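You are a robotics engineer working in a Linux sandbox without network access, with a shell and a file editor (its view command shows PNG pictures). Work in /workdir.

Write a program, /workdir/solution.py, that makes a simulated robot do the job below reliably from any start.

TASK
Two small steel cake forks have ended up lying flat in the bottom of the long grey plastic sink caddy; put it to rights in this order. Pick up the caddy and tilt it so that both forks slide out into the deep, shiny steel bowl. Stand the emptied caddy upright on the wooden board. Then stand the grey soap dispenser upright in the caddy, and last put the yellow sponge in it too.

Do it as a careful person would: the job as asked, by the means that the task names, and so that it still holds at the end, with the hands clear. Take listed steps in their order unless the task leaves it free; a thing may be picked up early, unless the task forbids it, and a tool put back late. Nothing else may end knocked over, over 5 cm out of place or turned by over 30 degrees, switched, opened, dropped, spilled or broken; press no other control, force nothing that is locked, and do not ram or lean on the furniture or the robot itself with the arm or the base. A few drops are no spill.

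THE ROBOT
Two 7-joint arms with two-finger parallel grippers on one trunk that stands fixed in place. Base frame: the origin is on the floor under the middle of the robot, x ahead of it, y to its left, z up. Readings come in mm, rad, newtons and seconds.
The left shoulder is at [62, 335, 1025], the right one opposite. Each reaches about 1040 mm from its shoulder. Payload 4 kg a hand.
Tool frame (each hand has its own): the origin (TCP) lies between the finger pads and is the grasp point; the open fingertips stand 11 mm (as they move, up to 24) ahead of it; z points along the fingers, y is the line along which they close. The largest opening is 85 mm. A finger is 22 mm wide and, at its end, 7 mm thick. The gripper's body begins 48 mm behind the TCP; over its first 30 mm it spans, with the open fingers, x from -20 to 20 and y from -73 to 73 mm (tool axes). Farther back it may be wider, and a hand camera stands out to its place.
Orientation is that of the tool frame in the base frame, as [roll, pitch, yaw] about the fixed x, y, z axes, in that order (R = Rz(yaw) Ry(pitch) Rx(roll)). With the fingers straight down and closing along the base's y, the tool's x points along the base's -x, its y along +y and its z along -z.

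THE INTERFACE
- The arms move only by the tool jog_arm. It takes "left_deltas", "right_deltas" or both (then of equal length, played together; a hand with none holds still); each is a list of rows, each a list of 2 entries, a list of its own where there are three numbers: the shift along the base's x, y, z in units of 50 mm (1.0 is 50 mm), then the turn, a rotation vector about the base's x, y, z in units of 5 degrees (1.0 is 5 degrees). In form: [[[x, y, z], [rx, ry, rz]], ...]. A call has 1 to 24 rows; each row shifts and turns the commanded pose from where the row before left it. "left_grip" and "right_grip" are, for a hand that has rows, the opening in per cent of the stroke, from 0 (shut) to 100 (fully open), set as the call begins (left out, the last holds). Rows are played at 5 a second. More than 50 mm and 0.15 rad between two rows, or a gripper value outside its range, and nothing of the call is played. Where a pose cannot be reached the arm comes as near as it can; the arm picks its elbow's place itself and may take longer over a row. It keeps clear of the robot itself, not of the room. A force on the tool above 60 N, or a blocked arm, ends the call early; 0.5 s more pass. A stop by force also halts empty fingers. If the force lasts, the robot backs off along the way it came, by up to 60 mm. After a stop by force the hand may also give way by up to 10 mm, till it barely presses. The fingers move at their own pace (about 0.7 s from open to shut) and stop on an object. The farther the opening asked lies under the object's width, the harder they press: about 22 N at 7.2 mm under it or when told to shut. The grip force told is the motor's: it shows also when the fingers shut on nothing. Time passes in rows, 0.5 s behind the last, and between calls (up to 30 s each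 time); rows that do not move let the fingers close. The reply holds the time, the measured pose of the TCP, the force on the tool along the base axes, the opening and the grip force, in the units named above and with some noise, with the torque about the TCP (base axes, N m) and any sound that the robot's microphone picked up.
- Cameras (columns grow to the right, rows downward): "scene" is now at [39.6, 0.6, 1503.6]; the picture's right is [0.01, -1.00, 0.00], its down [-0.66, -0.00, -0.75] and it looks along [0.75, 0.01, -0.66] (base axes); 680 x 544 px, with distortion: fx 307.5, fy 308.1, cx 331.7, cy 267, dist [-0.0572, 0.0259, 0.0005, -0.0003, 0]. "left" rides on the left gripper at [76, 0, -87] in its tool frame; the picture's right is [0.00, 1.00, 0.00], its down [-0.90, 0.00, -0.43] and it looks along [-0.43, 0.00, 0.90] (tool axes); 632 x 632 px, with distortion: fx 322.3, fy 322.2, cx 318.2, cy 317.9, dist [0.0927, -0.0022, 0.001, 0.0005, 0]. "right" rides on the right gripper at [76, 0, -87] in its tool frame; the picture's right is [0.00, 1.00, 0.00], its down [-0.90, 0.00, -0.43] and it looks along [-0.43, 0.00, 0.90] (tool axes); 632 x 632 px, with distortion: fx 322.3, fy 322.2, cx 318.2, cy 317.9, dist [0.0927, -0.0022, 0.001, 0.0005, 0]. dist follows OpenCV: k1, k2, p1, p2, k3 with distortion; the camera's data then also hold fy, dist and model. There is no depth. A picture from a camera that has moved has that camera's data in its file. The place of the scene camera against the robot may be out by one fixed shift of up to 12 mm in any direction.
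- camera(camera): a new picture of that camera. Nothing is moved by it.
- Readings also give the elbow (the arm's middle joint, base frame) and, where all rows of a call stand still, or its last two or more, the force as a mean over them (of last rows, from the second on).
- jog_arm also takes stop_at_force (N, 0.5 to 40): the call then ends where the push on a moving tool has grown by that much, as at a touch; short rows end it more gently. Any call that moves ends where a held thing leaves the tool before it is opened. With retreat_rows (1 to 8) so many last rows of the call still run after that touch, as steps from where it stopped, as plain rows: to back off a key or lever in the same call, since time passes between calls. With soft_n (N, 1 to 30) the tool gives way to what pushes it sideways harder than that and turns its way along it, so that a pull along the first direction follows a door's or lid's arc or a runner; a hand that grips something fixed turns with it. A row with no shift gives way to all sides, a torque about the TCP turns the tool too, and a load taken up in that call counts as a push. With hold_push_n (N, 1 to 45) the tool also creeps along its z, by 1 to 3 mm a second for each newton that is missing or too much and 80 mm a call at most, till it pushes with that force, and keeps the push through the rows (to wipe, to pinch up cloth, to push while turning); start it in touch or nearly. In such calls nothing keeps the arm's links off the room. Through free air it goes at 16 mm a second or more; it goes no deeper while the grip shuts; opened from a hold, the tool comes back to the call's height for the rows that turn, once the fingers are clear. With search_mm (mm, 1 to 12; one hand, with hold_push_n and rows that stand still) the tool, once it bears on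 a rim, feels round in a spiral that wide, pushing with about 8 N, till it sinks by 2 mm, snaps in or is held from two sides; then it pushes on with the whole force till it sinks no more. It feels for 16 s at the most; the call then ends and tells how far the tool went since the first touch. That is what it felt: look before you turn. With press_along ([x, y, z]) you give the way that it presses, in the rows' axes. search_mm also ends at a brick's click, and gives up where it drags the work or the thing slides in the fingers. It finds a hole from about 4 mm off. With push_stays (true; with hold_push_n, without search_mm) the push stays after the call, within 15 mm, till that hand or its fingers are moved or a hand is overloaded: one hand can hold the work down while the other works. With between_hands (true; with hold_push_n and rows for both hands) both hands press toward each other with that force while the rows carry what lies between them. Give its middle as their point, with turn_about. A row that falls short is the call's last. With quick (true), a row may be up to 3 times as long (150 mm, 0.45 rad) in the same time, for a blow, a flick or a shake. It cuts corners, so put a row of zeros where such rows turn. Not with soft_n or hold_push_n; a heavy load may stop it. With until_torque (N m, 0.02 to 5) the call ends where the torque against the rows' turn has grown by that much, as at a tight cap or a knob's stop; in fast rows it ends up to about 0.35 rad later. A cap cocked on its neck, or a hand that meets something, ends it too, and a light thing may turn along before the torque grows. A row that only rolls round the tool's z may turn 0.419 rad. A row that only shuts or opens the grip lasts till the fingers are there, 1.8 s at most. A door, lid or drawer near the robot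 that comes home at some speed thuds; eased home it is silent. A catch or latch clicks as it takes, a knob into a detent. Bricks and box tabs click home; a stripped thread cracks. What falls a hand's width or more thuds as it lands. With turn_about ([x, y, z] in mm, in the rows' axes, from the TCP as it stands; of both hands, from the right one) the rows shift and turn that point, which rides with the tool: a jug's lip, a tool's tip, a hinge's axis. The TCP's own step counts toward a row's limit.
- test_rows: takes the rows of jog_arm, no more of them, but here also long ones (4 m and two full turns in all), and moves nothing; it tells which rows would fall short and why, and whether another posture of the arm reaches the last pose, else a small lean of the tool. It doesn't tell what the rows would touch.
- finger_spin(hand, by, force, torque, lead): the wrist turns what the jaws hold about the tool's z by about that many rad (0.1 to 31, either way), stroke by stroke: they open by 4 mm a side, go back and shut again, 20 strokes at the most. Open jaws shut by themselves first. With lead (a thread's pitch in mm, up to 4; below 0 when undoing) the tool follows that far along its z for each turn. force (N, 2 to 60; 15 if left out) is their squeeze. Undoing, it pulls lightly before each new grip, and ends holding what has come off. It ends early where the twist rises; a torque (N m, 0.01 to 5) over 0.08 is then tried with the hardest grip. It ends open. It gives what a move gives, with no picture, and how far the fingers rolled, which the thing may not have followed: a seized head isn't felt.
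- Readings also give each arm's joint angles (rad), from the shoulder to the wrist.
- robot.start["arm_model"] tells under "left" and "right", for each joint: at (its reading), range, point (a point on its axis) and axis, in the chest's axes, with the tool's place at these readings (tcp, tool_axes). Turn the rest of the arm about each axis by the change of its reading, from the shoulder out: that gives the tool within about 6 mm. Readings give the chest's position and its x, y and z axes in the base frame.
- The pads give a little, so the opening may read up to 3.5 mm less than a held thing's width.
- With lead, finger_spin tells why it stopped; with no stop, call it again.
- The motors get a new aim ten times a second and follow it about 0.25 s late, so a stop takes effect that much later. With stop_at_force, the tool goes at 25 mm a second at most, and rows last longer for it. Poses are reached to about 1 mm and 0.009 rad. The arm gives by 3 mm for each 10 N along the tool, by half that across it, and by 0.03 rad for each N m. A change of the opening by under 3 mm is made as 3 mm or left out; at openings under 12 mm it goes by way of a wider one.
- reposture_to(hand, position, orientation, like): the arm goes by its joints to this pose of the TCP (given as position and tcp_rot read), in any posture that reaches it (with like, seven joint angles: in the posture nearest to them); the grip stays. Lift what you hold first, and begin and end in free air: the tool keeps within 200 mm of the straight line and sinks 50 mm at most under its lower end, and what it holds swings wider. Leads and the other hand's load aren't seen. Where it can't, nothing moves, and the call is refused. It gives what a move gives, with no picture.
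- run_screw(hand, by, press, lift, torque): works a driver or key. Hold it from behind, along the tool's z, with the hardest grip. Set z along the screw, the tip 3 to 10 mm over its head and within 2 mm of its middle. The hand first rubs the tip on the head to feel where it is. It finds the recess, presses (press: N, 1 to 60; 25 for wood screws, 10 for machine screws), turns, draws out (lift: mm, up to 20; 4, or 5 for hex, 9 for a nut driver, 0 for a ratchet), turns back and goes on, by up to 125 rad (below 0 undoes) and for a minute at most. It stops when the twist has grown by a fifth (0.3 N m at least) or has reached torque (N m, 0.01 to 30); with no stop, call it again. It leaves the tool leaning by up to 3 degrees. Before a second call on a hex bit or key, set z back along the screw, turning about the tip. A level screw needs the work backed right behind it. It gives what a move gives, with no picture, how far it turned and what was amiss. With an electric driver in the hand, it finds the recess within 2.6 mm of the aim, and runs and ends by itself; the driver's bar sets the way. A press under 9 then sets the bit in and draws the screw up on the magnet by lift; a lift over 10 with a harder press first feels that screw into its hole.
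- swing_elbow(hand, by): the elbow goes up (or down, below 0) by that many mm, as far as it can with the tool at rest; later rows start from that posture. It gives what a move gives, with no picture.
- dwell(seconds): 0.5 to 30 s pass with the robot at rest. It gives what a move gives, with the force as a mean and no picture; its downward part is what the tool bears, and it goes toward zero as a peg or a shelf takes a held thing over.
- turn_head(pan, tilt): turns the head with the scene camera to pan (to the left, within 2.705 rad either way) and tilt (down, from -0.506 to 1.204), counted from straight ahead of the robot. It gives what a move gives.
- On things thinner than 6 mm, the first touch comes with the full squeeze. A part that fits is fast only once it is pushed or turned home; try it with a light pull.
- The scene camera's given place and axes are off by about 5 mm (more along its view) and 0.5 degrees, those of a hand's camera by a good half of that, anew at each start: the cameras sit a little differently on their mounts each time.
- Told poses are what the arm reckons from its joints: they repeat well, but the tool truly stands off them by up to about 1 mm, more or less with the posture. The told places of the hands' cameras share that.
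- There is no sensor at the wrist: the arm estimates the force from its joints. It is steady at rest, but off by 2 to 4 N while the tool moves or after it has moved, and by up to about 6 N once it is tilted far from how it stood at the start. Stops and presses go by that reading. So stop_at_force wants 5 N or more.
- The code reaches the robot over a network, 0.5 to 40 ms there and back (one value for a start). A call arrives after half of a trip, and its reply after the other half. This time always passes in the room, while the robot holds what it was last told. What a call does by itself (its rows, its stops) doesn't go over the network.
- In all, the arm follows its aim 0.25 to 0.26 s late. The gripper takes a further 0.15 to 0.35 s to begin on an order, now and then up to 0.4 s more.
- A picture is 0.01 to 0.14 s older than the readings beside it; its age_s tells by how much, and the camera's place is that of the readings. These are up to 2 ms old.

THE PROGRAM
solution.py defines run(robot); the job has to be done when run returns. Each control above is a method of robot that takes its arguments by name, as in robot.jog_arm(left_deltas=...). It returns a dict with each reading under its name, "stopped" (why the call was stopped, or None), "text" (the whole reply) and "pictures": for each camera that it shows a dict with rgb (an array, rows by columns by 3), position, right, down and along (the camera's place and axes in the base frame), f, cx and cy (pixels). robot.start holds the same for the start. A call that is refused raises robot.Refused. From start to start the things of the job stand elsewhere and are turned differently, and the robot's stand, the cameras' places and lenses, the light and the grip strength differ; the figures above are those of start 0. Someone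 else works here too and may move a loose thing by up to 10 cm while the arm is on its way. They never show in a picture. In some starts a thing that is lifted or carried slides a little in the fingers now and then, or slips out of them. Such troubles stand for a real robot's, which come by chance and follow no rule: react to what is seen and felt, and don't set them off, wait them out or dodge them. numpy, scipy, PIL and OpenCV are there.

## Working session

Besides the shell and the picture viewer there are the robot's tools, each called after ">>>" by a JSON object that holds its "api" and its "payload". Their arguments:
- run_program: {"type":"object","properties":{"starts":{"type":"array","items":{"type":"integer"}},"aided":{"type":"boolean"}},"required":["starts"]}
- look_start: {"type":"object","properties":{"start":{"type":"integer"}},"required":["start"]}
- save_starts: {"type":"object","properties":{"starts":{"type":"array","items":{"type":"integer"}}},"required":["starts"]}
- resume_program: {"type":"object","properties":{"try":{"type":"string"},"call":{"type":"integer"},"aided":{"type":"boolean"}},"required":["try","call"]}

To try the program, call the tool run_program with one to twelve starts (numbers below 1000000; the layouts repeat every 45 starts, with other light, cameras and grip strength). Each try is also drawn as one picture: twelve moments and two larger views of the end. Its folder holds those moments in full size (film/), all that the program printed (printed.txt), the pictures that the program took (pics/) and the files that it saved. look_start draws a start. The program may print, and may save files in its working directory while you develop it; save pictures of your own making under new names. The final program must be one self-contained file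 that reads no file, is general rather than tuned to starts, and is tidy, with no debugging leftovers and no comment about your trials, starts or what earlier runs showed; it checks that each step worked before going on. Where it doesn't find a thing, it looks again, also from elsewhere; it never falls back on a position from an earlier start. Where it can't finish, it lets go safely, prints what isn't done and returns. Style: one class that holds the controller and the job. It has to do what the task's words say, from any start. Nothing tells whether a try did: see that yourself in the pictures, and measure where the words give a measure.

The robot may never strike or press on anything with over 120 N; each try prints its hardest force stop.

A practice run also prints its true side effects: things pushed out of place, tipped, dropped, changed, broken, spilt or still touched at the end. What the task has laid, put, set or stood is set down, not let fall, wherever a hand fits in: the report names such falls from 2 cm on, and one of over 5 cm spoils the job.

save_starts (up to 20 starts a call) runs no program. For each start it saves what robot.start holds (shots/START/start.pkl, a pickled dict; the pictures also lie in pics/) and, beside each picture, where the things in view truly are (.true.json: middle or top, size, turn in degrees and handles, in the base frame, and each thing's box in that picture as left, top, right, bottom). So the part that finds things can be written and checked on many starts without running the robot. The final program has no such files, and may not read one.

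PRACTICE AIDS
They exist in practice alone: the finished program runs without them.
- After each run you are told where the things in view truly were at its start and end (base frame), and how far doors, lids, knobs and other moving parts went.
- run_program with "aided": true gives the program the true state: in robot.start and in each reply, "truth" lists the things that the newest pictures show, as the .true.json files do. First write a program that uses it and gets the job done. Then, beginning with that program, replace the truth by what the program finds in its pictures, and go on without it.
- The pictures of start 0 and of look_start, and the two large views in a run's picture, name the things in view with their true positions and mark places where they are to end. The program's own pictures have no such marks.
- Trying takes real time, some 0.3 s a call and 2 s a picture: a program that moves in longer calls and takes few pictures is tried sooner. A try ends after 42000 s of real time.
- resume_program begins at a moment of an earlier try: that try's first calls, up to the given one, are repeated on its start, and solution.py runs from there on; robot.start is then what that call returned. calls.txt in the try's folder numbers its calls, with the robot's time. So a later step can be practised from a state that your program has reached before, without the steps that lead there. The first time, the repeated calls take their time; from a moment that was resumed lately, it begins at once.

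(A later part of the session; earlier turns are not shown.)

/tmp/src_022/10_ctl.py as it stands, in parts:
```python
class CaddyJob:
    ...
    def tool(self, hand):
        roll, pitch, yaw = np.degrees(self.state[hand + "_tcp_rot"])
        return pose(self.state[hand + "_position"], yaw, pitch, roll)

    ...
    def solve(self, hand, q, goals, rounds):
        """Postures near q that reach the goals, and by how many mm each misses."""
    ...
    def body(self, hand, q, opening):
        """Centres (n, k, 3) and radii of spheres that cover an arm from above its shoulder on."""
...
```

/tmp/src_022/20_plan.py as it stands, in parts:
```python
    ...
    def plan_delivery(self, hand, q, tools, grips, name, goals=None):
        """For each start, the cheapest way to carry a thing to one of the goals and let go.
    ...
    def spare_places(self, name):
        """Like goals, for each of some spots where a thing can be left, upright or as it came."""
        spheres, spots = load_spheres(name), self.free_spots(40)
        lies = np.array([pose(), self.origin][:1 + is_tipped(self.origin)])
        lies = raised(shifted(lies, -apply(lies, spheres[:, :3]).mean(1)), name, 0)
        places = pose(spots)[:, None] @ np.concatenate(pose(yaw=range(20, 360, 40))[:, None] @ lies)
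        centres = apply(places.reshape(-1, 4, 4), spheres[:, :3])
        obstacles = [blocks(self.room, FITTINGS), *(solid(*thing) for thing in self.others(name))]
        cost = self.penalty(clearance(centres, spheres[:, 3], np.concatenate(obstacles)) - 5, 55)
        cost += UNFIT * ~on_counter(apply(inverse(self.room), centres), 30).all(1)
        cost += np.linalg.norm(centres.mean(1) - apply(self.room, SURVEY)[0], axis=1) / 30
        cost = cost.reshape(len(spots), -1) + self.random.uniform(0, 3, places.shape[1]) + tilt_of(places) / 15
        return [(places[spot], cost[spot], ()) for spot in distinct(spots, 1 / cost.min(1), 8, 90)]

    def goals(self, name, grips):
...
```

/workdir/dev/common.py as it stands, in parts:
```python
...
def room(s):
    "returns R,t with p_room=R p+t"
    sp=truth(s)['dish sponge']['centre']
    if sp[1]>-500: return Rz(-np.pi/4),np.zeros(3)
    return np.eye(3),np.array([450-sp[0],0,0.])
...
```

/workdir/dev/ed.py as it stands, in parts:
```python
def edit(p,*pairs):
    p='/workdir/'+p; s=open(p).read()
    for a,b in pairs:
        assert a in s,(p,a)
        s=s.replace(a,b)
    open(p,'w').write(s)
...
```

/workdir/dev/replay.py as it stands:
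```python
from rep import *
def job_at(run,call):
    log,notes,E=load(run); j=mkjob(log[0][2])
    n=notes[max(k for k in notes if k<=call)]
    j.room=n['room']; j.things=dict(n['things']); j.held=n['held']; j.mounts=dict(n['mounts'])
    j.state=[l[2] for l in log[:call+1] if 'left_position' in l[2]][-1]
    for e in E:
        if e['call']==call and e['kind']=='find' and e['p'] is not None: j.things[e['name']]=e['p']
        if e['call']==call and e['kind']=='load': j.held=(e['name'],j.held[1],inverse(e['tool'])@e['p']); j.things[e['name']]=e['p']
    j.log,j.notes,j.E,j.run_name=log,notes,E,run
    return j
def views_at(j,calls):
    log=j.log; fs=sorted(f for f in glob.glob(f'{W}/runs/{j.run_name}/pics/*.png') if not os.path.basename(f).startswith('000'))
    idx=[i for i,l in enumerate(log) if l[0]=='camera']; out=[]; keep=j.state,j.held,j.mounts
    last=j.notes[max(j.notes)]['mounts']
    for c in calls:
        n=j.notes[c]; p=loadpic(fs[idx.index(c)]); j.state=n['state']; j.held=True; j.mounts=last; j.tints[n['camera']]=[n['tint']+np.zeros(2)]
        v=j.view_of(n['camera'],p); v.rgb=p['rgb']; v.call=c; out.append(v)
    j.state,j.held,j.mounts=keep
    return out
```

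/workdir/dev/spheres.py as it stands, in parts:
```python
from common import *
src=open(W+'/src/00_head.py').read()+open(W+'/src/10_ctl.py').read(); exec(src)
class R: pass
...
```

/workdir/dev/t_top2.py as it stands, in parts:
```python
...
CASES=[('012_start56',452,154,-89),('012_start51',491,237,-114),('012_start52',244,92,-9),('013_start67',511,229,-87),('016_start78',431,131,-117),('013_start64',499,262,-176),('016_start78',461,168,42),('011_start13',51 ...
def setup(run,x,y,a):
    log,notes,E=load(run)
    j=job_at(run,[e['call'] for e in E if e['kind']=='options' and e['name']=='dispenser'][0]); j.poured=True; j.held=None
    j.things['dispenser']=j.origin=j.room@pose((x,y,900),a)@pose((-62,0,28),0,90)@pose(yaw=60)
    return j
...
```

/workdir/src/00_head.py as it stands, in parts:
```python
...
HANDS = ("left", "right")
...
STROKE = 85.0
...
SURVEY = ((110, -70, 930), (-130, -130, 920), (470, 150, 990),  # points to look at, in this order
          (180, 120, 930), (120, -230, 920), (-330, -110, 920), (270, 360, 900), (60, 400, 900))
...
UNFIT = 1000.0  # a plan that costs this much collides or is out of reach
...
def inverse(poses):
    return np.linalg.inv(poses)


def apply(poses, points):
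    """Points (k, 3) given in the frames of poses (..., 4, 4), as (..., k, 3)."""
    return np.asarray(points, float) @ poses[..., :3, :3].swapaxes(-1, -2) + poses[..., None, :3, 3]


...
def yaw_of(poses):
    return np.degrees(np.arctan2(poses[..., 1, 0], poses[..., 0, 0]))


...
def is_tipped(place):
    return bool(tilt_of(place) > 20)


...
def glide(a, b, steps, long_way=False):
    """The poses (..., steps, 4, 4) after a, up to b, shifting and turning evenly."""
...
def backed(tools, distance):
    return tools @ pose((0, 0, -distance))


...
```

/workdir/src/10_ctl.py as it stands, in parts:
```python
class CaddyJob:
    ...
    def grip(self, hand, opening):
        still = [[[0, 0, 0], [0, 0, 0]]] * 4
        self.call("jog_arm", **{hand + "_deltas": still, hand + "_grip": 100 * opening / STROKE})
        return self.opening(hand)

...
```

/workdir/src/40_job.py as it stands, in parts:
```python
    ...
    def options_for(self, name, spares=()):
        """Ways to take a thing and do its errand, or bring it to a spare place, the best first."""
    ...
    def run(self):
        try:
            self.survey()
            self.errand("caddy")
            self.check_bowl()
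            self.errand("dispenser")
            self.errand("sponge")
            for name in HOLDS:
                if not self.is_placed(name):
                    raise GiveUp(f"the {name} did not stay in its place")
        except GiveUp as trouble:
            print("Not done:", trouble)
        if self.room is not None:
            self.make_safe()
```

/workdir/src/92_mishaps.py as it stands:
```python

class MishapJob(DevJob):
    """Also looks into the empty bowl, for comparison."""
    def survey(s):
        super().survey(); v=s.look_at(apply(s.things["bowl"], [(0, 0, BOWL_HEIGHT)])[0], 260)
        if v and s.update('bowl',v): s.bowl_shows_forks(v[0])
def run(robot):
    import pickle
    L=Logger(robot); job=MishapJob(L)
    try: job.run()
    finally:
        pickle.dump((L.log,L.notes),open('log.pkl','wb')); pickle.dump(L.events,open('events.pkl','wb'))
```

```bash
cd /workdir; export OMP_NUM_THREADS=1; cat dev/rep.py | head -40; cat dev/judge.py
```

```text
from see import *
H={'caddy':27.5,'dispenser':62.5,'sponge':15,'bowl':55.5,'board':6}
def tr(log,e,name):
    for i in e['views'][::-1]:
        for t in log[i][2].get('truth',[]):
            if t['name']==NAMES[name] and 'centre' in t: return t
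def line(log,e):
    k=e['kind']; s=f"{e['call']:4d} {k:7s}"
    if k in('find','load'):
        n=e['name']; t=tr(log,e,n); s+=f' {n:9s} v{len(e["views"])}'
        f=lambda p:(apply(p,[(0,0,H[n])])[0]-t['centre']) if t is not None and p is not None else None
        d,d0=f(e['p']),f(e['prior'])
        if k=='find':
            s+=f" s={e['dbg'][1].max():.2f}" if e['dbg'] else ' nothing'
            if e['p'] is None: s+=' MISS'
        else:
            P,g,sn=e['dbg'] or (0,np.zeros(1),[0]); s+=f" w={e['w']:.0f} good={g.round().astype(int)} seen={sn[0]:.0f} tilt={tilt_of(e['p']):.0f}/{t.get('tilt') if t else None}"
            R=e['tool'][:3,:3]; d,d0=(None if x is None else x@R for x in(d,d0))
        if d is not None: s+=f" err={d.round().astype(int)}"
        if d0 is not None: s+=f" before={d0.round().astype(int)}"
        if e['p'] is not None and e['prior'] is not None: s+=f" chg={np.linalg.norm((e['p']-e['prior'])[:3,3]):.0f}"
        return s,0 if d is None else np.linalg.norm(d)
    if k=='forks': return s+f" n={e['n']}",0
    if k=='options': return s+f" {e['name']} n={e['n']} "+''.join(f'{c:.0f} {h} {g[:3,3].round()} {180-tilt_of(g):.0f}' for c,h,g in e['best']),0
    if k=='lower': return s+f" gap={e['gap']:.1f} {e['ok']}",0
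    return s+str({a:b for a,b in e.items() if a not in('kind','call','cpu')}),0
def load(run): return pickle.load(open(f'{W}/runs/{run}/log.pkl','rb'))+(pickle.load(open(f'{W}/runs/{run}/events.pkl','rb')),)
if __name__=='__main__':
    mode=sys.argv[2] if len(sys.argv)>2 else ''
    for r in sorted(glob.glob(f'{W}/runs/{sys.argv[1]}*')):
        run=os.path.basename(r); log,notes,E=load(run); print('==',run,f"cpu {E[-1]['cpu']:.0f}")
        for e in E:
            s,d=line(log,e)
            odd=d>6 or 'MISS' in s or e['kind']=='forks' and 100<e['n']<400 or e['kind']=='lower' and (abs(e['gap'])>6 or not e['ok']) or e['kind']=='options' and (not e['n'] or e['best'][0][0]>60) or e['kind']=='find' and e['dbg'] and e['dbg'][1].max()<FOUND[e['name']]+.05
            if mode=='all' or odd or mode and e['kind'] in mode.split(','): print(s)
from replay import *
for r in sorted(glob.glob(W+'/runs/'+sys.argv[1]+'*')):
    run=os.path.basename(r); log,notes,E=load(run); last={}; forks=None
    for i,(n,k,x) in enumerate(log):
        T=x.get('truth',[]); f=[t for t in T if t['name']=='cake fork']
        for t in T:
            if 'centre' in t: last[t['name']]=t
        if len(f)==2: forks=i,f
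    b=np.array(last[NAMES['bowl']]['centre']); c=last[NAMES['caddy']]; C=pose(c['centre'],c['yaw']); B=last[NAMES['board']]
    rel=lambda n:apply(inverse(C),[last[NAMES[n]]['centre']])[0].round().astype(int).tolist()
    print(run,'forks@',forks[0],[(round(float(np.hypot(*(f['centre']-b)[:2]))),round(f['centre'][2]-900)) for f in forks[1]],'caddy',round(float(np.hypot(*(np.array(c['centre'])-B['centre'])[:2]))),round((c['yaw']-B['yaw']+90)%180-90),c['tilt'],'disp',rel('dispenser'),last[NAMES['dispenser']]['tilt'],'sponge',rel('sponge'))
```

```bash
cd /workdir/dev; export OMP_NUM_THREADS=1; python3 rep.py 022_start121 load,options,lower | cut -c1-170 | sed -n 1,70p; python3 rep.py 022_start124 load,options,lower | cut -c1-170 | head -30
```

```text
== 022_start121 cpu 216
  22 options caddy n=16 22 right [65. 41. 43.] 35
  38 load    caddy     v3 w=6 good=[429 411] seen=631 tilt=1/4 err=[-1 -2  0] before=[-1 -2  0] chg=0
  45 load    caddy     v3 w=6 good=[495 526] seen=792 tilt=75/75 err=[-2 -2  0] before=[-2 -2  0] chg=0
  51 load    caddy     v3 w=6 good=[501 503 509] seen=749 tilt=88/88 err=[-2 -2  0] before=[-2 -2  0] chg=0
  58 load    caddy     v3 w=6 good=[358 347 355] seen=570 tilt=118/118 err=[-1 -3  0] before=[-1 -3  0] chg=0
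  66 load    caddy     v3 w=6 good=[401 468 476] seen=657 tilt=0/4 err=[ 0 -2 -1] before=[ 0 -2 -1] chg=0
  70 lower   gap=1.8 True
  85 options sponge n=0 
  85 options sponge n=21 9 right [ 0.  0. 30.] 12
  85 options dispenser n=28 11 right [ 0.  0. 72.] 60
  93 find    dispenser v1 s=0.50 err=[0 0 0] before=[2 2 0] chg=3
  95 find    dispenser v1 s=0.35 MISS before=[0 0 0]
 109 options sponge n=0 
 109 options sponge n=24 9 right [ 0.  0. 30.] 12
 109 options dispenser n=20 11 right [ 0.  0. 72.] 60
 118 find    dispenser v1 s=0.45 err=[-1 -1  0] before=[ 0 -1  0] chg=1
 124 load    dispenser v3 w=55 good=[0] seen=0 tilt=0/0 err=[-1 -1 -1] before=[-1 -1 -1] chg=0
 149 find    dispenser v4 s=0.49 MISS
 152 find    dispenser v1 s=0.38 MISS
 155 find    dispenser v2 s=0.38 MISS
 160 find    dispenser v2 s=0.54 err=[-2  1  1]
 160 options sponge n=0 
 160 options sponge n=24 9 right [ 0.  0. 30.] 12
 160 options dispenser n=0 
 160 options dispenser* n=58 28 right [ 4.  3. 68.] 120
 176 load    dispenser v3 w=55 good=[0] seen=0 tilt=90/89 err=[0 0 0] before=[0 0 0] chg=0
 182 load    dispenser v3 w=55 good=[0] seen=0 tilt=90/88 err=[ 1  0 -1] before=[ 1  0 -1] chg=0
 185 lower   gap=-0.4 True
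 196 options sponge n=0 
 196 options sponge n=24 9 right [ 0.  0. 30.] 12
 196 options dispenser n=0 
 196 options dispenser* n=59 23 right [ 3.  3. 68.] 120
 204 find    dispenser v1 s=0.53 err=[0 1 1] before=[1 2 1] chg=1
 212 load    dispenser v3 w=56 good=[0] seen=0 tilt=90/89 err=[ 1 -1 -1] before=[ 1 -1 -1] chg=0
 218 load    dispenser v3 w=56 good=[0] seen=0 tilt=90/88 err=[1 0 0] before=[1 0 0] chg=0
 221 lower   gap=-0.4 True
 232 options sponge n=0 
 232 options sponge n=24 9 right [ 0.  0. 30.] 12
 232 options dispenser n=0 
 232 options dispenser* n=63 22 right [ 3.  3. 68.] 120
 245 load    dispenser v3 w=56 good=[0] seen=0 tilt=90/89 err=[ 1  0 -1] before=[ 1  0 -1] chg=0
 265 options sponge n=0 
 265 options sponge n=24 9 right [ 0.  0. 30.] 12
 265 options dispenser n=0 
 265 options dispenser* n=67 24 right [ 4.  0. 67.] 130
 295 options sponge n=0 
 295 options sponge n=24 9 right [ 0.  0. 30.] 12
 295 options dispenser n=0 
 295 options dispenser* n=53 26 right [ 4. -3. 68.] 110
 309 load    dispenser v3 w=55 good=[0] seen=0 tilt=90/89 err=[ 1  0 -2] before=[ 1  0 -2] chg=0
 315 load    dispenser v3 w=55 good=[0] seen=0 tilt=90/89 err=[ 0  1 -1] before=[ 0  1 -1] chg=0
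 318 lower   gap=0.6 True
 331 options sponge n=0 
 331 options sponge n=24 9 right [ 0.  0. 30.] 12
 331 options dispenser n=0 
 331 options dispenser* n=62 24 right [ 4. -2. 68.] 120
 344 load    dispenser v3 w=55 good=[0] seen=0 tilt=90/89 err=[1 1 0] before=[1 1 0] chg=0
 350 load    dispenser v3 w=55 good=[0] seen=0 tilt=90/89 err=[ 1  1 -1] before=[ 1  1 -1] chg=0
 353 lower   gap=-0.5 True
 366 options sponge n=0 
 366 options sponge n=24 9 right [ 0.  0. 30.] 12
 366 options dispenser n=0 
 366 options dispenser* n=45 23 right [ 4. -1. 67.] 130
 371 find    dispenser v1 s=0.53 err=[0 1 1] before=[2 1 1] chg=3
 373 find    dispenser v1 s=0.49 err=[0 0 1] before=[0 1 1] chg=2
 379 load    dispenser v3 w=56 good=[0] seen=0 tilt=90/89 err=[ 0  0 -1] before=[ 0  0 -1] chg=0
 385 load    dispenser v3 w=56 good=[0] seen=0 tilt=90/89 err=[ 0 -1 -1] before=[ 0 -1 -1] chg=0
 389 lower   gap=-0.3 True
 401 options sponge n=0 
== 022_start124 cpu 65
  22 find    dispenser v5 s=0.54 err=[-2  0  0]
  25 options caddy n=4 51 right [ 59. -41.  43.] 15
  39 load    caddy     v3 w=6 good=[181 208 215] seen=315 tilt=1/4 err=[-1  1  0] before=[-1  1  0] chg=0
  42 lower   gap=0.9 True
  55 options caddy n=6 51 right [59. 41. 43.] 15
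  68 load    caddy     v3 w=6 good=[361 444 431] seen=596 tilt=4/7 err=[ 5 -1  4] before=[ 0 -1 -6] chg=9
  75 load    caddy     v3 w=6 good=[372 370] seen=715 tilt=74/74 err=[ 5 -2  5] before=[ 5 -2  5] chg=0
  81 load    caddy     v3 w=6 good=[345 370] seen=786 tilt=88/88 err=[ 1 -2  3] before=[ 1 -2  3] chg=0
  88 load    caddy     v3 w=6 good=[334 397 388] seen=798 tilt=116/116 err=[0 1 0] before=[-6 -2  5] chg=9
  96 load    caddy     v3 w=6 good=[236 221 227] seen=379 tilt=0/4 err=[-3  2  4] before=[-3  2  4] chg=0
  99 lower   gap=2.2 True
 113 options sponge n=24 8 right [ 0.  0. 30.] 12
 113 options sponge n=10 9 right [ 0.  0. 30.] 24
 113 options dispenser n=36 5 right [ 0.  0. 72.] 60
 128 load    dispenser v3 w=55 good=[0] seen=0 tilt=0/0 err=[ 1 -1  1] before=[ 1 -1  1] chg=0
 151 options sponge n=24 8 right [ 0.  0. 30.] 12
 151 options sponge n=10 9 right [ 0.  0. 30.] 24
 151 options dispenser n=2 43 right [-10.   7. 123.] 80
 167 load    dispenser v3 w=24 good=[0] seen=0 tilt=90/89 err=[ 5  0 -3] before=[ 5  0 -3] chg=0
 174 load    dispenser v3 w=24 good=[0] seen=0 tilt=1/5 err=[ 7  0 -6] before=[ 7  0 -6] chg=0
 174 find    caddy     v3 s=0.38 err=[ 3 -1  0] before=[ 1 -1  0] chg=2
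 178 lower   gap=9.8 True
 193 options sponge n=24 5 right [ 0.  0. 30.] 12
 210 load    sponge    v3 w=35 good=[69 71 71] seen=74 tilt=0/None err=[ 0 -1 -3] before=[ 0 -1 -3] chg=0
 216 load    sponge    v3 w=35 good=[65 68 68] seen=73 tilt=0/None err=[ 0 -1 -2] before=[ 0 -1 -2] chg=0
 219 lower   gap=-5.8 True
```

```bash
cd /workdir/dev; export OMP_NUM_THREADS=1; python3 rep.py 022_start121 load,options,lower | cut -c1-170 | sed -n 70,120p; cat t_opt.py; cat replay.py; ls ../runs/022_start121 ../runs/022_start121/film
```

```text
 401 options sponge n=0 
 401 options sponge n=24 9 right [ 0.  0. 30.] 12
 401 options dispenser n=24 20 right [ 5. -1. 71.] 80
 414 load    dispenser v3 w=55 good=[0] seen=0 tilt=90/89 err=[-3  1 -1] before=[-3  1 -1] chg=0
 417 lower   gap=0.1 True
 430 options sponge n=0 
 430 options sponge n=22 9 right [ 0.  0. 30.] 12
 430 options dispenser n=7 22 right [ 11.   1. 125.] 70
 436 find    dispenser v1 s=0.46 err=[1 2 1] before=[0 2 1] chg=2
 438 find    dispenser v1 s=0.44 err=[1 2 1] before=[1 2 1] chg=1
 444 load    dispenser v3 w=24 good=[0] seen=0 tilt=91/89 err=[ 6  0 -2] before=[ 6  0 -2] chg=0
 450 load    dispenser v3 w=24 good=[0] seen=0 tilt=0/2 err=[ 5  2 -3] before=[ 5  2 -3] chg=0
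 450 find    caddy     v3 s=0.46 err=[3 1 1] before=[1 3 1] chg=3
 453 lower   gap=7.0 True
 466 options sponge n=24 9 right [ 0.  0. 30.] 12
 478 load    sponge    v3 w=35 good=[75 74 72] seen=83 tilt=0/None err=[-1  0 -3] before=[-1  0 -3] chg=0
 485 load    sponge    v3 w=35 good=[82 82 82] seen=90 tilt=16/None err=[-1 -1 -3] before=[-1 -1 -3] chg=0
 488 lower   gap=-6.6 True
from replay import *
import time
for r in sorted(sum((glob.glob(W+'/runs/'+a+'*') for a in sys.argv[1:]),[])):
    run=os.path.basename(r); log,notes,E=load(run); out=[]
    for name in HOLDS:
        es=[e for e in E if e['kind']=='options' and e['name']==name]
        if not es: continue
        e=es[-1 if name=='sponge' else 0]; j=job_at(run,e['call']); j.held=None; j.poured=name!='caddy'; j.origin=j.things[name]
        if name=='dispenser': j.rate_ends()
        o=j.options_for(name); out.append(f"{name[:4]} {e['best'][0][0] if e['best'] else -1:.0f}/{e['n']} -> {o[0][0] if o else -1:.0f}/{len(o)}")
    print(run,*out,sep=' | ',flush=True)
from rep import *
def job_at(run,call):
    log,notes,E=load(run); j=mkjob(log[0][2])
    n=notes[max(k for k in notes if k<=call)]
    j.room=n['room']; j.things=dict(n['things']); j.held=n['held']; j.mounts=dict(n['mounts'])
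    j.state=[l[2] for l in log[:call+1] if 'left_position' in l[2]][-1]
    for e in E:
        if e['call']==call and e['kind']=='find' and e['p'] is not None: j.things[e['name']]=e['p']
        if e['call']==call and e['kind']=='load': j.held=(e['name'],j.held[1],inverse(e['tool'])@e['p']); j.things[e['name']]=e['p']
    j.log,j.notes,j.E,j.run_name=log,notes,E,run
    return j
def views_at(j,calls):
    log=j.log; fs=sorted(f for f in glob.glob(f'{W}/runs/{j.run_name}/pics/*.png') if not os.path.basename(f).startswith('000'))
    idx=[i for i,l in enumerate(log) if l[0]=='camera']; out=[]; keep=j.state,j.held,j.mounts
    last=j.notes[max(j.notes)]['mounts']
    for c in calls:
        n=j.notes[c]; p=loadpic(fs[idx.index(c)]); j.state=n['state']; j.held=True; j.mounts=last; j.tints[n['camera']]=[n['tint']+np.zeros(2)]
        v=j.view_of(n['camera'],p); v.rgb=p['rgb']; v.call=c; out.append(v)
    j.state,j.held,j.mounts=keep
    return out
../runs/022_start121:
calls.txt
events.pkl
film
film.png
log.pkl
pics
printed.txt
solution.py

../runs/022_start121/film:
00_0s.png
01_72s.png
02_108s.png
03_206s.png
04_326s.png
05_392s.png
06_481s.png
07_539s.png
08_655s.png
09_774s.png
10_823s.png
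11_856s.png
```

```bash
cd /workdir/dev; export OMP_NUM_THREADS=1; cat > t_121.py <<'E'
from replay import *
import time
run='022_start121'
for call in (160,196,232,265,295,331,366,401,430):
    j=job_at(run,call); j.held=None; j.poured=True
    d=j.things['dispenser']; c=j.things['caddy']
    ax=d[:3,2]
    print(call,'disp',d[:3,3].round(),'axis heading',round(np.degrees(np.arctan2(ax[1],ax[0]))),'nozzle',d[:3,0].round(2),'room',(inverse(j.room)@d)[:2,3].round())
print({k:(v[:3,3].round(),round(float(yaw_of(v)))) for k,v in j.things.items()}, j.room[:3,3], yaw_of(j.room))
E
python3 t_121.py; cat base.py | head -30; cat see.py | head -30
```

```text
160 disp [ 756. -379.  928.] axis heading -24 nozzle [0.32 0.7  0.64] room [408. 101.]
196 disp [ 646. -367.  928.] axis heading -4 nozzle [0.05 0.76 0.64] room [298. 113.]
232 disp [ 652. -331.  928.] axis heading -23 nozzle [0.3  0.7  0.64] room [305. 149.]
265 disp [ 672. -372.  928.] axis heading -10 nozzle [0.06 0.34 0.94] room [325. 109.]
295 disp [ 676. -389.  929.] axis heading -5 nozzle [-0.03 -0.34  0.94] room [328.  92.]
331 disp [ 649. -396.  928.] axis heading 16 nozzle [ 0.1  -0.33  0.94] room [302.  84.]
366 disp [ 647. -360.  928.] axis heading -3 nozzle [-0.02 -0.34  0.94] room [299. 121.]
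401 disp [ 505. -580.  928.] axis heading -103 nozzle [-0.33  0.08  0.94] room [ 158. -100.]
430 disp [ 507. -580.  928.] axis heading -104 nozzle [-0.17  0.04  0.98] room [ 159. -100.]
{'board': (array([ 291., -564.,  900.]), 87), 'caddy': (array([ 292., -560.,  912.]), -109), 'bowl': (array([ 469., -359.,  900.]), 0), 'sponge': (array([ 350., -717.,  900.]), 0), 'dispenser': (array([ 507., -580.,  928.]), 166)} [ 347.48036804 -479.93628728    0.        ] -0.08709398817399554
import numpy as np, pickle, time
from scipy.spatial.transform import Rotation as Rot
def unit(v): v=np.asarray(v,float); return v/np.linalg.norm(v)
def tool(az,lean,roll=0):
    "z leans by lean(deg) toward azimuth az; roll 0: camera on the far/upper side"
    return (Rot.from_euler('z',az,degrees=True)*Rot.from_euler('y',-lean,degrees=True)*Rot.from_euler('x',180,degrees=True)*Rot.from_euler('z',roll,degrees=True)).as_matrix()
class B:
    def __init__(s,robot):
        s.r=robot; s.last=robot.start; s.log=[]
    def pose(s,h): return np.array(s.last[h+'_position'],float),Rot.from_euler('xyz',s.last[h+'_tcp_rot']).as_matrix()
    def call(s,name,**k):
        r=getattr(s.r,name)(**k)
        if 'left_position' in r: s.last=r
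        s.log.append((name,k,{a:b for a,b in r.items() if a!='pictures'}))
        pickle.dump(s.log,open('log.pkl','wb'))
        return r
    def show(s,h,tag=''):
        r=s.last
        print(tag,h,r['time_s'],r[h+'_position'],r[h+'_tcp_rot'],'q',r[h+'_joint angles'],'el',r[h+'_elbow'],'F',r[h+'_force'],'w',r[h+'_grip_width'],r['stopped'],list(r.get('pictures',{})))
    def rows(s,h,p,R,step=40,ang=0.12):
        p0,R0=s.pose(h); d=np.asarray(p,float)-p0; w=Rot.from_matrix(R@R0.T).as_rotvec()
        n=int(max(1,np.ceil(np.linalg.norm(d)/step),np.ceil(np.linalg.norm(w)/ang)))
        return [[list(d/n/50),list(np.degrees(w)/n/5)]]*n
    def move(s,h,p,R=None,grip=None,step=40,ang=.12,**k):
        if R is None: R=s.pose(h)[1]
        rows=s.rows(h,p,R,step,ang)
        for i in range(0,len(rows),24):
            a={h+'_deltas':rows[i:i+24]}
            if grip is not None: a[h+'_grip']=grip
            r=s.call('jog_arm',**a,**k)
from data import *
import types,time
SRC=lambda *fs:''.join(open(W+'/src/'+f).read() for f in fs)
exec(SRC('00_head.py','05_view.py','10_ctl.py','20_plan.py','30_see.py','40_job.py'))
NAMES={'caddy':'sink caddy','bowl':'small steel mixing bowl','board':'sandwich board','sponge':'dish sponge','dispenser':'washing-up liquid dispenser'}
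def true_room(s):
    sp=truth(s%45)['dish sponge']['centre']
    return (pose(yaw=45) if sp[1]>-500 else pose((sp[0]-450,0,0)))@pose((447,-480,0))
def true_place(name,T):
    for t in T:
        if t['name']==NAMES[name] and 'centre' in t:
            if 'corners' in t:
                c=np.array(t['corners']); d=c[1]-c[0]
                return pose((*t['centre'][:2],t['top_z']-30),np.degrees(np.arctan2(d[1],d[0]))+(0 if np.linalg.norm(d)>np.linalg.norm(c[2]-c[1]) else 90))
            if t['tilt']>20: return None
            return pose((*t['centre'][:2],t['foot_top_z'][0]),t['yaw']-90*(name=='dispenser'))
def mkjob(st):
    class R: start=st
    return CaddyJob(R)
def show(v,rgb,items,crop=None,size=500,label=''):
    im=(255*(rgb[...,::-1]/255.)**.7*(.6+.4*v.layers[...,3:])).astype(np.uint8); M=np.array([[1.,0,0],[0,1,0]])*size/max(im.shape)
    if crop is not None:
        u=project(v,crop[0][None])[0]; k=size/(crop[1]*v.focus[0]/np.linalg.norm(crop[0]-v.frame[:3,3])); k=max(k,size/640); M=np.array([[k,0,size/2-k*u[0]],[0,k,size/2-k*u[1]]])
    im=cv2.warpAffine(im,M,(size,size),flags=cv2.INTER_CUBIC)
    for rows,P,c in items:
        p=outline(v,rows,P[None]).points
        for u in project(v,p)@M[:,:2].T+M[:,2]: cv2.circle(im,tuple((u*8).astype(int).tolist()),10,c,-1,cv2.LINE_AA,3)
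    cv2.putText(im,label,(4,14),0,.45,(0,255,255))
    return im
def sheet(ims,cols):
```

View /workdir/runs/022_start121/film.png

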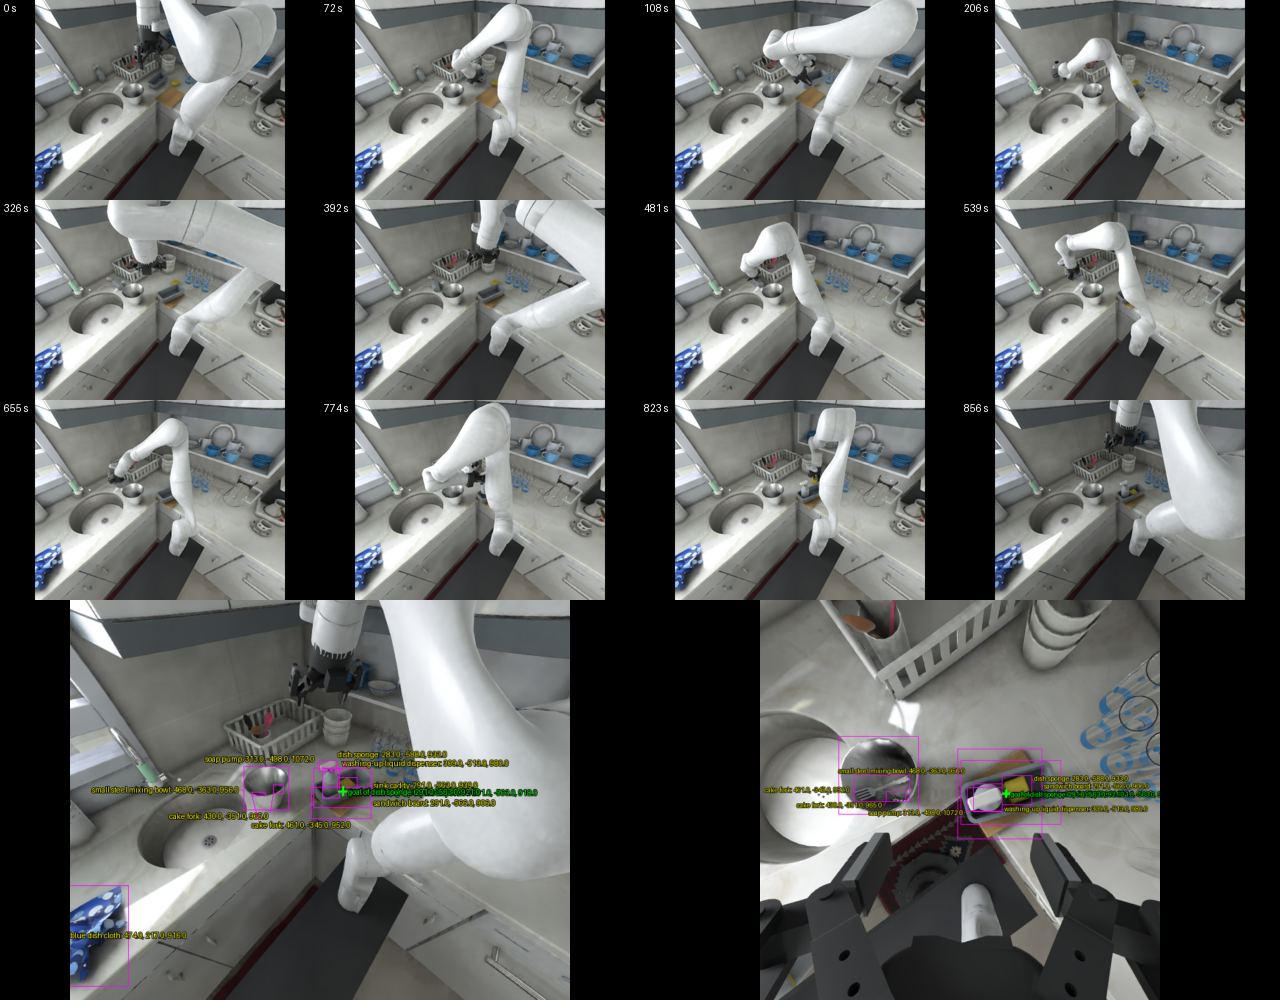

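```bash
cd /workdir/dev; export OMP_NUM_THREADS=1; cat > t_121b.py <<'E'
from replay import *
import time,sys
run,call=sys.argv[1],int(sys.argv[2])
j=job_at(run,call); j.held=None; j.poured=True; j.origin=j.things['dispenser']
sp=j.spare_places('dispenser'); d0=j.things['dispenser']
for places,cost,_ in sp:
    out=[]
    for p,c in zip(places,cost):
        if not is_tipped(p): continue
        ax=p[:3,2]; h=round(np.degrees(np.arctan2(ax[1],ax[0])))
        if c>=UNFIT: out.append(f'{h}:x'); continue
        j.things['dispenser']=p; t=time.time(); o=j.options_for('dispenser'); out.append(f'{h}:{c:.0f}/{o[0][0] if o else -1:.0f}')
    print((inverse(j.room)@places[0])[:2,3].round(),places[0][:2,3].round(),f'up {cost[:9].min():.0f}',*out,f'{time.time()-t:.1f}s',flush=True)
E
timeout 560 python3 t_121b.py 022_start121 196
```

```text
[123. -93.] [ 470. -573.] up 3 16:x 56:9/4 96:10/9 136:10/4 176:17/5 -144:8/3 -104:12/5 -64:10/8 -24:x 4.1s
[ 123. -213.] [ 470. -693.] up 6 16:x 56:13/5 96:x 136:28/13 176:20/4 -144:12/5 -104:11/8 -64:12/21 -24:x 3.7s
[203. -13.] [ 550. -493.] up 7 16:26/-1 56:13/15 96:20/36 136:x 176:x -144:24/24 -104:17/13 -64:x -24:x 2.7s
[283. 107.] [ 630. -373.] up 9 16:x 56:x 96:x 136:x 176:18/11 -144:x -104:x -64:x -24:x 2.0s
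[  43. -333.] [ 390. -813.] up 11 16:x 56:x 96:24/15 136:x 176:x -144:20/44 -104:32/-1 -64:x -24:x 2.5s
[-237.  -93.] [ 110. -572.] up 12 16:18/5 56:18/17 96:20/16 136:x 176:x -144:x -104:x -64:x -24:19/8 4.4s
[403. 107.] [ 750. -373.] up 12 16:20/-1 56:x 96:x 136:33/-1 176:21/27 -144:18/18 -104:19/-1 -64:x -24:19/-1 2.5s
[-197. -213.] [ 150. -692.] up 12 16:30/15 56:x 96:x 136:x 176:x -144:x -104:24/21 -64:19/41 -24:21/5 3.5s
```

```bash
cd /workdir/dev; export OMP_NUM_THREADS=1; cat ed.py; cat t_top2.py; cat > t_121c.py <<'E'
from replay import *
import time,sys
def chain(j,n=5):
    out=[]
    for k in range(n):
        name='dispenser'; j.origin=j.things[name]
        o=j.options_for(name)
        if o: return out+[f'ok {o[0][0]:.0f}']
        sp=j.spare_places(name); o=j.options_for(name,sp)
        if not o: return out+['STUCK']
        c,hand,q,g,_=o[0]; tool=j.things[name]@g
        for t in glide(backed(tool,100),tool,4): q,_=j.solve(hand,q.reshape(1,7),t[None],4)
        r=[j.plan_delivery(hand,q,tool[None],inverse(g)[None],name,s) for s in sp]
        b=min(r,key=lambda x:x[0][0]); p=b[1][0,-1]@inverse(g); j.things[name]=p; ax=p[:3,2]
        out.append(f"{c:.0f}->{(inverse(j.room)@p)[:2,3].round()}"+(f'@{np.degrees(np.arctan2(ax[1],ax[0])):.0f}' if is_tipped(p) else 'up'))
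    return out+['LOOP']
if __name__=='__main__':
  for call in (160,196,232,331):
    j=job_at('022_start121',call); j.held=None; j.poured=True; print(call,*chain(j),flush=True)
E
timeout 560 python3 t_121c.py
```

```text
def edit(p,*pairs):
    p='/workdir/'+p; s=open(p).read()
    for a,b in pairs:
        assert a in s,(p,a)
        s=s.replace(a,b)
    open(p,'w').write(s)
def between(p,a,b,new):
    p='/workdir/'+p; s=open(p).read(); i=s.index(a); k=s.index(b,i) if b else len(s)
    open(p,'w').write(s[:i]+new+s[k:])
from why import *
CASES=[('012_start56',452,154,-89),('012_start51',491,237,-114),('012_start52',244,92,-9),('013_start67',511,229,-87),('016_start78',431,131,-117),('013_start64',499,262,-176),('016_start78',461,168,42),('011_start13',519,192,-113),('012_start50',186,8,37),('013_start64',472,287,167),('013_start61',519,110,-97),('016_start78',468,65,27),('012_start51',506,178,102),('012_start51',538,194,-90),('012_start51',538,194,90)]
def setup(run,x,y,a):
    log,notes,E=load(run)
    j=job_at(run,[e['call'] for e in E if e['kind']=='options' and e['name']=='dispenser'][0]); j.poured=True; j.held=None
    j.things['dispenser']=j.origin=j.room@pose((x,y,900),a)@pose((-62,0,28),0,90)@pose(yaw=60)
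    return j
if __name__=='__main__':
  for case in CASES[int(sys.argv[1])::2]:
    j=setup(*case); out=[]
    for grasps,liking,opening in j.grasps('dispenser'):
        tools=j.things['dispenser']@grasps; sp=hand_spheres(opening)
        for hand in HANDS:
            ok=np.flatnonzero(j.crowding(apply(tools,sp[:,:3]),sp[:,3],j.surroundings(hand),('dispenser',))<UNFIT)
            r=np.linalg.norm(j.reach(hand,tools[ok]),axis=1).min() if len(ok) else 0
            if r>800: continue
            i,q=j.postures(hand,tools[ok]); n=0; w=''
            if len(i):
                c=j.strain(hand,q,opening,j.surroundings(hand),near=('dispenser',)); n=(c<UNFIT).sum(); w=why(j,hand,q,opening,None,np.zeros(len(q))) if not n else ''
            out.append(f'{opening}{hand[0]} fit {len(ok)} reach {r:.0f} ik {len(i)} free {n} {w}')
    o=j.options_for('dispenser',j.spare_places('dispenser'))
    print(case,'AB'[int(abs(yaw_of(j.room))<20)],[round(x[0]) for x in o[:1]],*(out if not o else ()),sep=' | ',flush=True)
160 29->[297. 113.]@-4 22->[305. 151.]@-24 24->[297. 113.]@-4 22->[  76. -111.]@-64 ok 20
196 22->[  74. -112.]@-64 ok 21
232 22->[297. 110.]@-3 22->[  73. -188.]@57 ok 4
331 22->[ 181. -119.]@76 ok 29
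```

```bash
cd /workdir/dev; export OMP_NUM_THREADS=1; cp -r ../src /tmp/src_022b; python3 - <<'E'
from ed import *
edit('src/20_plan.py',('''        cost += np.linalg.norm(centres.mean(1) - apply(self.room, SURVEY)[0], axis=1) / 30
''','''        cost += np.linalg.norm(centres.mean(1) - apply(self.room, SURVEY)[0], axis=1) / 30
        stretch = [np.linalg.norm(centres - self.arms[hand]["points"][1], axis=-1).max(1) for hand in HANDS]
        cost += (np.min(stretch, axis=0) - 550).clip(0) / 8
'''))
E
cat > t_121d.py <<'E'
from t_121c import *
from t_top2 import setup,CASES
for case in CASES[int(sys.argv[1])::2]:
    print(case,*chain(setup(*case)),flush=True)
E
(timeout 560 python3 t_121c.py; timeout 400 python3 t_121d.py 0) > /tmp/o0 2>&1 & timeout 560 python3 t_121d.py 1 > /tmp/o1 2>&1; wait; cat /tmp/o0 /tmp/o1
```

```text
160 43->[ 188. -121.]@76 ok 24
196 23->[ 153. -108.]@56 ok 15
232 26->[-343.  -90.]@-3 ok 8
331 22->[ 181. -119.]@76 ok 29
('012_start56', 452, 154, -89) 38->[ 80. 459.]@-64 ok 3
('012_start52', 244, 92, -9) ok 25
('016_start78', 431, 131, -117) 36->[ 43. 188.]up ok 2
('016_start78', 461, 168, 42) 57->[ 59. 423.]@-53 ok 3
('012_start50', 186, 8, 37) ok 31
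('013_start61', 519, 110, -97) STUCK
('012_start51', 506, 178, 102) ok 26
('012_start51', 538, 194, 90) ok 35
('012_start51', 491, 237, -114) ok 28
('013_start67', 511, 229, -87) 40->[203. -97.]@173 ok 3
('013_start64', 499, 262, -176) ok 23
('011_start13', 519, 192, -113) ok 23
('013_start64', 472, 287, 167) STUCK
('016_start78', 468, 65, 27) ok 35
('012_start51', 538, 194, -90) ok 34
```

```bash
cd /workdir/dev; python3 - <<'E'
from ed import *
edit('src/10_ctl.py',('hand + "_grip": 100 * opening / STROKE})','hand + "_grip": 100 * min(opening / STROKE, 1)})'))
edit('src/40_job.py',('        except GiveUp as trouble:','        except (GiveUp, self.robot.Refused) as trouble:'))
E
cd /workdir; cat > build.sh <<'E'
#!/bin/sh
cd /workdir/src
body() { cat 00_head.py 05_view.py; echo; cat 10_ctl.py; echo; cat 20_plan.py 30_see.py 40_job.py; echo; }
case $1 in
dev) body; cat 91_devtail.py ;;
test) body; cat 91_devtail.py 92_mishaps.py ;;
final) body | grep -v 'self\.dbg'; cat 90_tail.py ;;
esac > ../solution.py
E
./build.sh final; python3 -m pyflakes solution.py; python3 -m pycodestyle --max-line-length=120 solution.py; python3 - <<'E'
import re,ast
s=open('/workdir/solution.py').read(); t=ast.parse(s)
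names=[n.id for x in t.body if isinstance(x,ast.Assign) for tg in x.targets for n in ast.walk(tg) if isinstance(n,ast.Name)]
names+=[n.name for n in ast.walk(t) if isinstance(n,(ast.FunctionDef,ast.ClassDef))]
names+=[a.asname or a.name for x in t.body if isinstance(x,(ast.Import,ast.ImportFrom)) for a in x.names]
print('unused',[n for n in names if len(re.findall(r'\b'+n+r'\b',s))<2])
print('attrs',[a for a in set(re.findall(r'self\.(\w+)',s)) if len(re.findall(r'\b'+a+r'\b',s))<2])
L=s.split('\n'); print(len(L),'long',[(i+1,len(l)) for i,l in enumerate(L) if len(l)>120])
print([ (i+1) for i,l in enumerate(L) if l.rstrip()!=l])
for f in ast.walk(t):
    if isinstance(f,ast.FunctionDef):
        st={n.id for n in ast.walk(f) if isinstance(n,ast.Name) and isinstance(n.ctx,ast.Store)}|{a.arg for a in f.args.args}
        ld={n.id for n in ast.walk(f) if isinstance(n,ast.Name) and isinstance(n.ctx,ast.Load)}
        u=st-ld-{'_','self'}
        if u: print(f.name,u)
print([f.name for f in ast.walk(t) if isinstance(f,ast.FunctionDef) and not ast.get_docstring(f)])
E
grep -n -B3 -A2 -E '^class CaddyJob|^def run|- planning|- seeing|- looking|- pictures' solution.py
```

```text
unused ['BOWL_RADIUS', '__init__']
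attrs []
1698 long []
[]
['inverse', 'shifted', 'yaw_of', 'tilt_of', 'is_tipped', 'around', 'width_between_pads', 'lowest', 'cheapest', 'backed', 'hull_of', 'hulls_of', 'faces_of', 'fits_colour', 'run', '__init__', 'call', 'tool', 'joints', 'opening', 'is_at', 'grip', 'read_arm', 'handedness', 'others', 'overview', 'is_holding', 'run', 'onward']
348-    return (np.argsort(cost, axis=1)[:, :count] + cost.shape[1] * np.arange(groups)[:, None]).ravel()
349-
350-
351:# ------------------------------------------------------------------------------------ pictures
352-
353-def ring(length, width, corner, z, x=0.0):
--
609-    return chosen
610-
611-
612:class CaddyJob:
613-    """Controller of the two arms and the job that they do."""
614-
--
767-                np.r_[[58.0] * 5, [52.0] * 4, spheres[:, 3]])
768-
769-
770:    # ---------------------------------------------------------------------------- planning
771-
772-    def penalty(self, gap, comfortable):
--
1130-        return (raised(places, name, caddy[2, 3] + CADDY_WALL + 2),
1131-                0.05 * np.abs(along - 44) + 0.2 * slope + self.penalty(room, 10), ("caddy", "board", "dispenser"))
1132-
1133:    # ------------------------------------------------------------------------------ seeing
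1134-
1135-    def snap(self, camera):
--
1298-        inside = (shown > 0.99) & (np.hypot(*mouth.T[:2]).reshape(shown.shape) < 66)
1299-        return (inside & (np.abs(bright - ndimage.median_filter(bright, 7)) > 0.2)).sum() > 170
1300-
1301:    # ----------------------------------------------------------------------------- looking
1302-
1303-    def look_at(self, point, distance, views=()):
--
1693-            self.make_safe()
1694-
1695-
1696:def run(robot):
1697-    CaddyJob(robot).run()
python3.13: No module named pyflakes
python3.13: No module named pycodestyle
```

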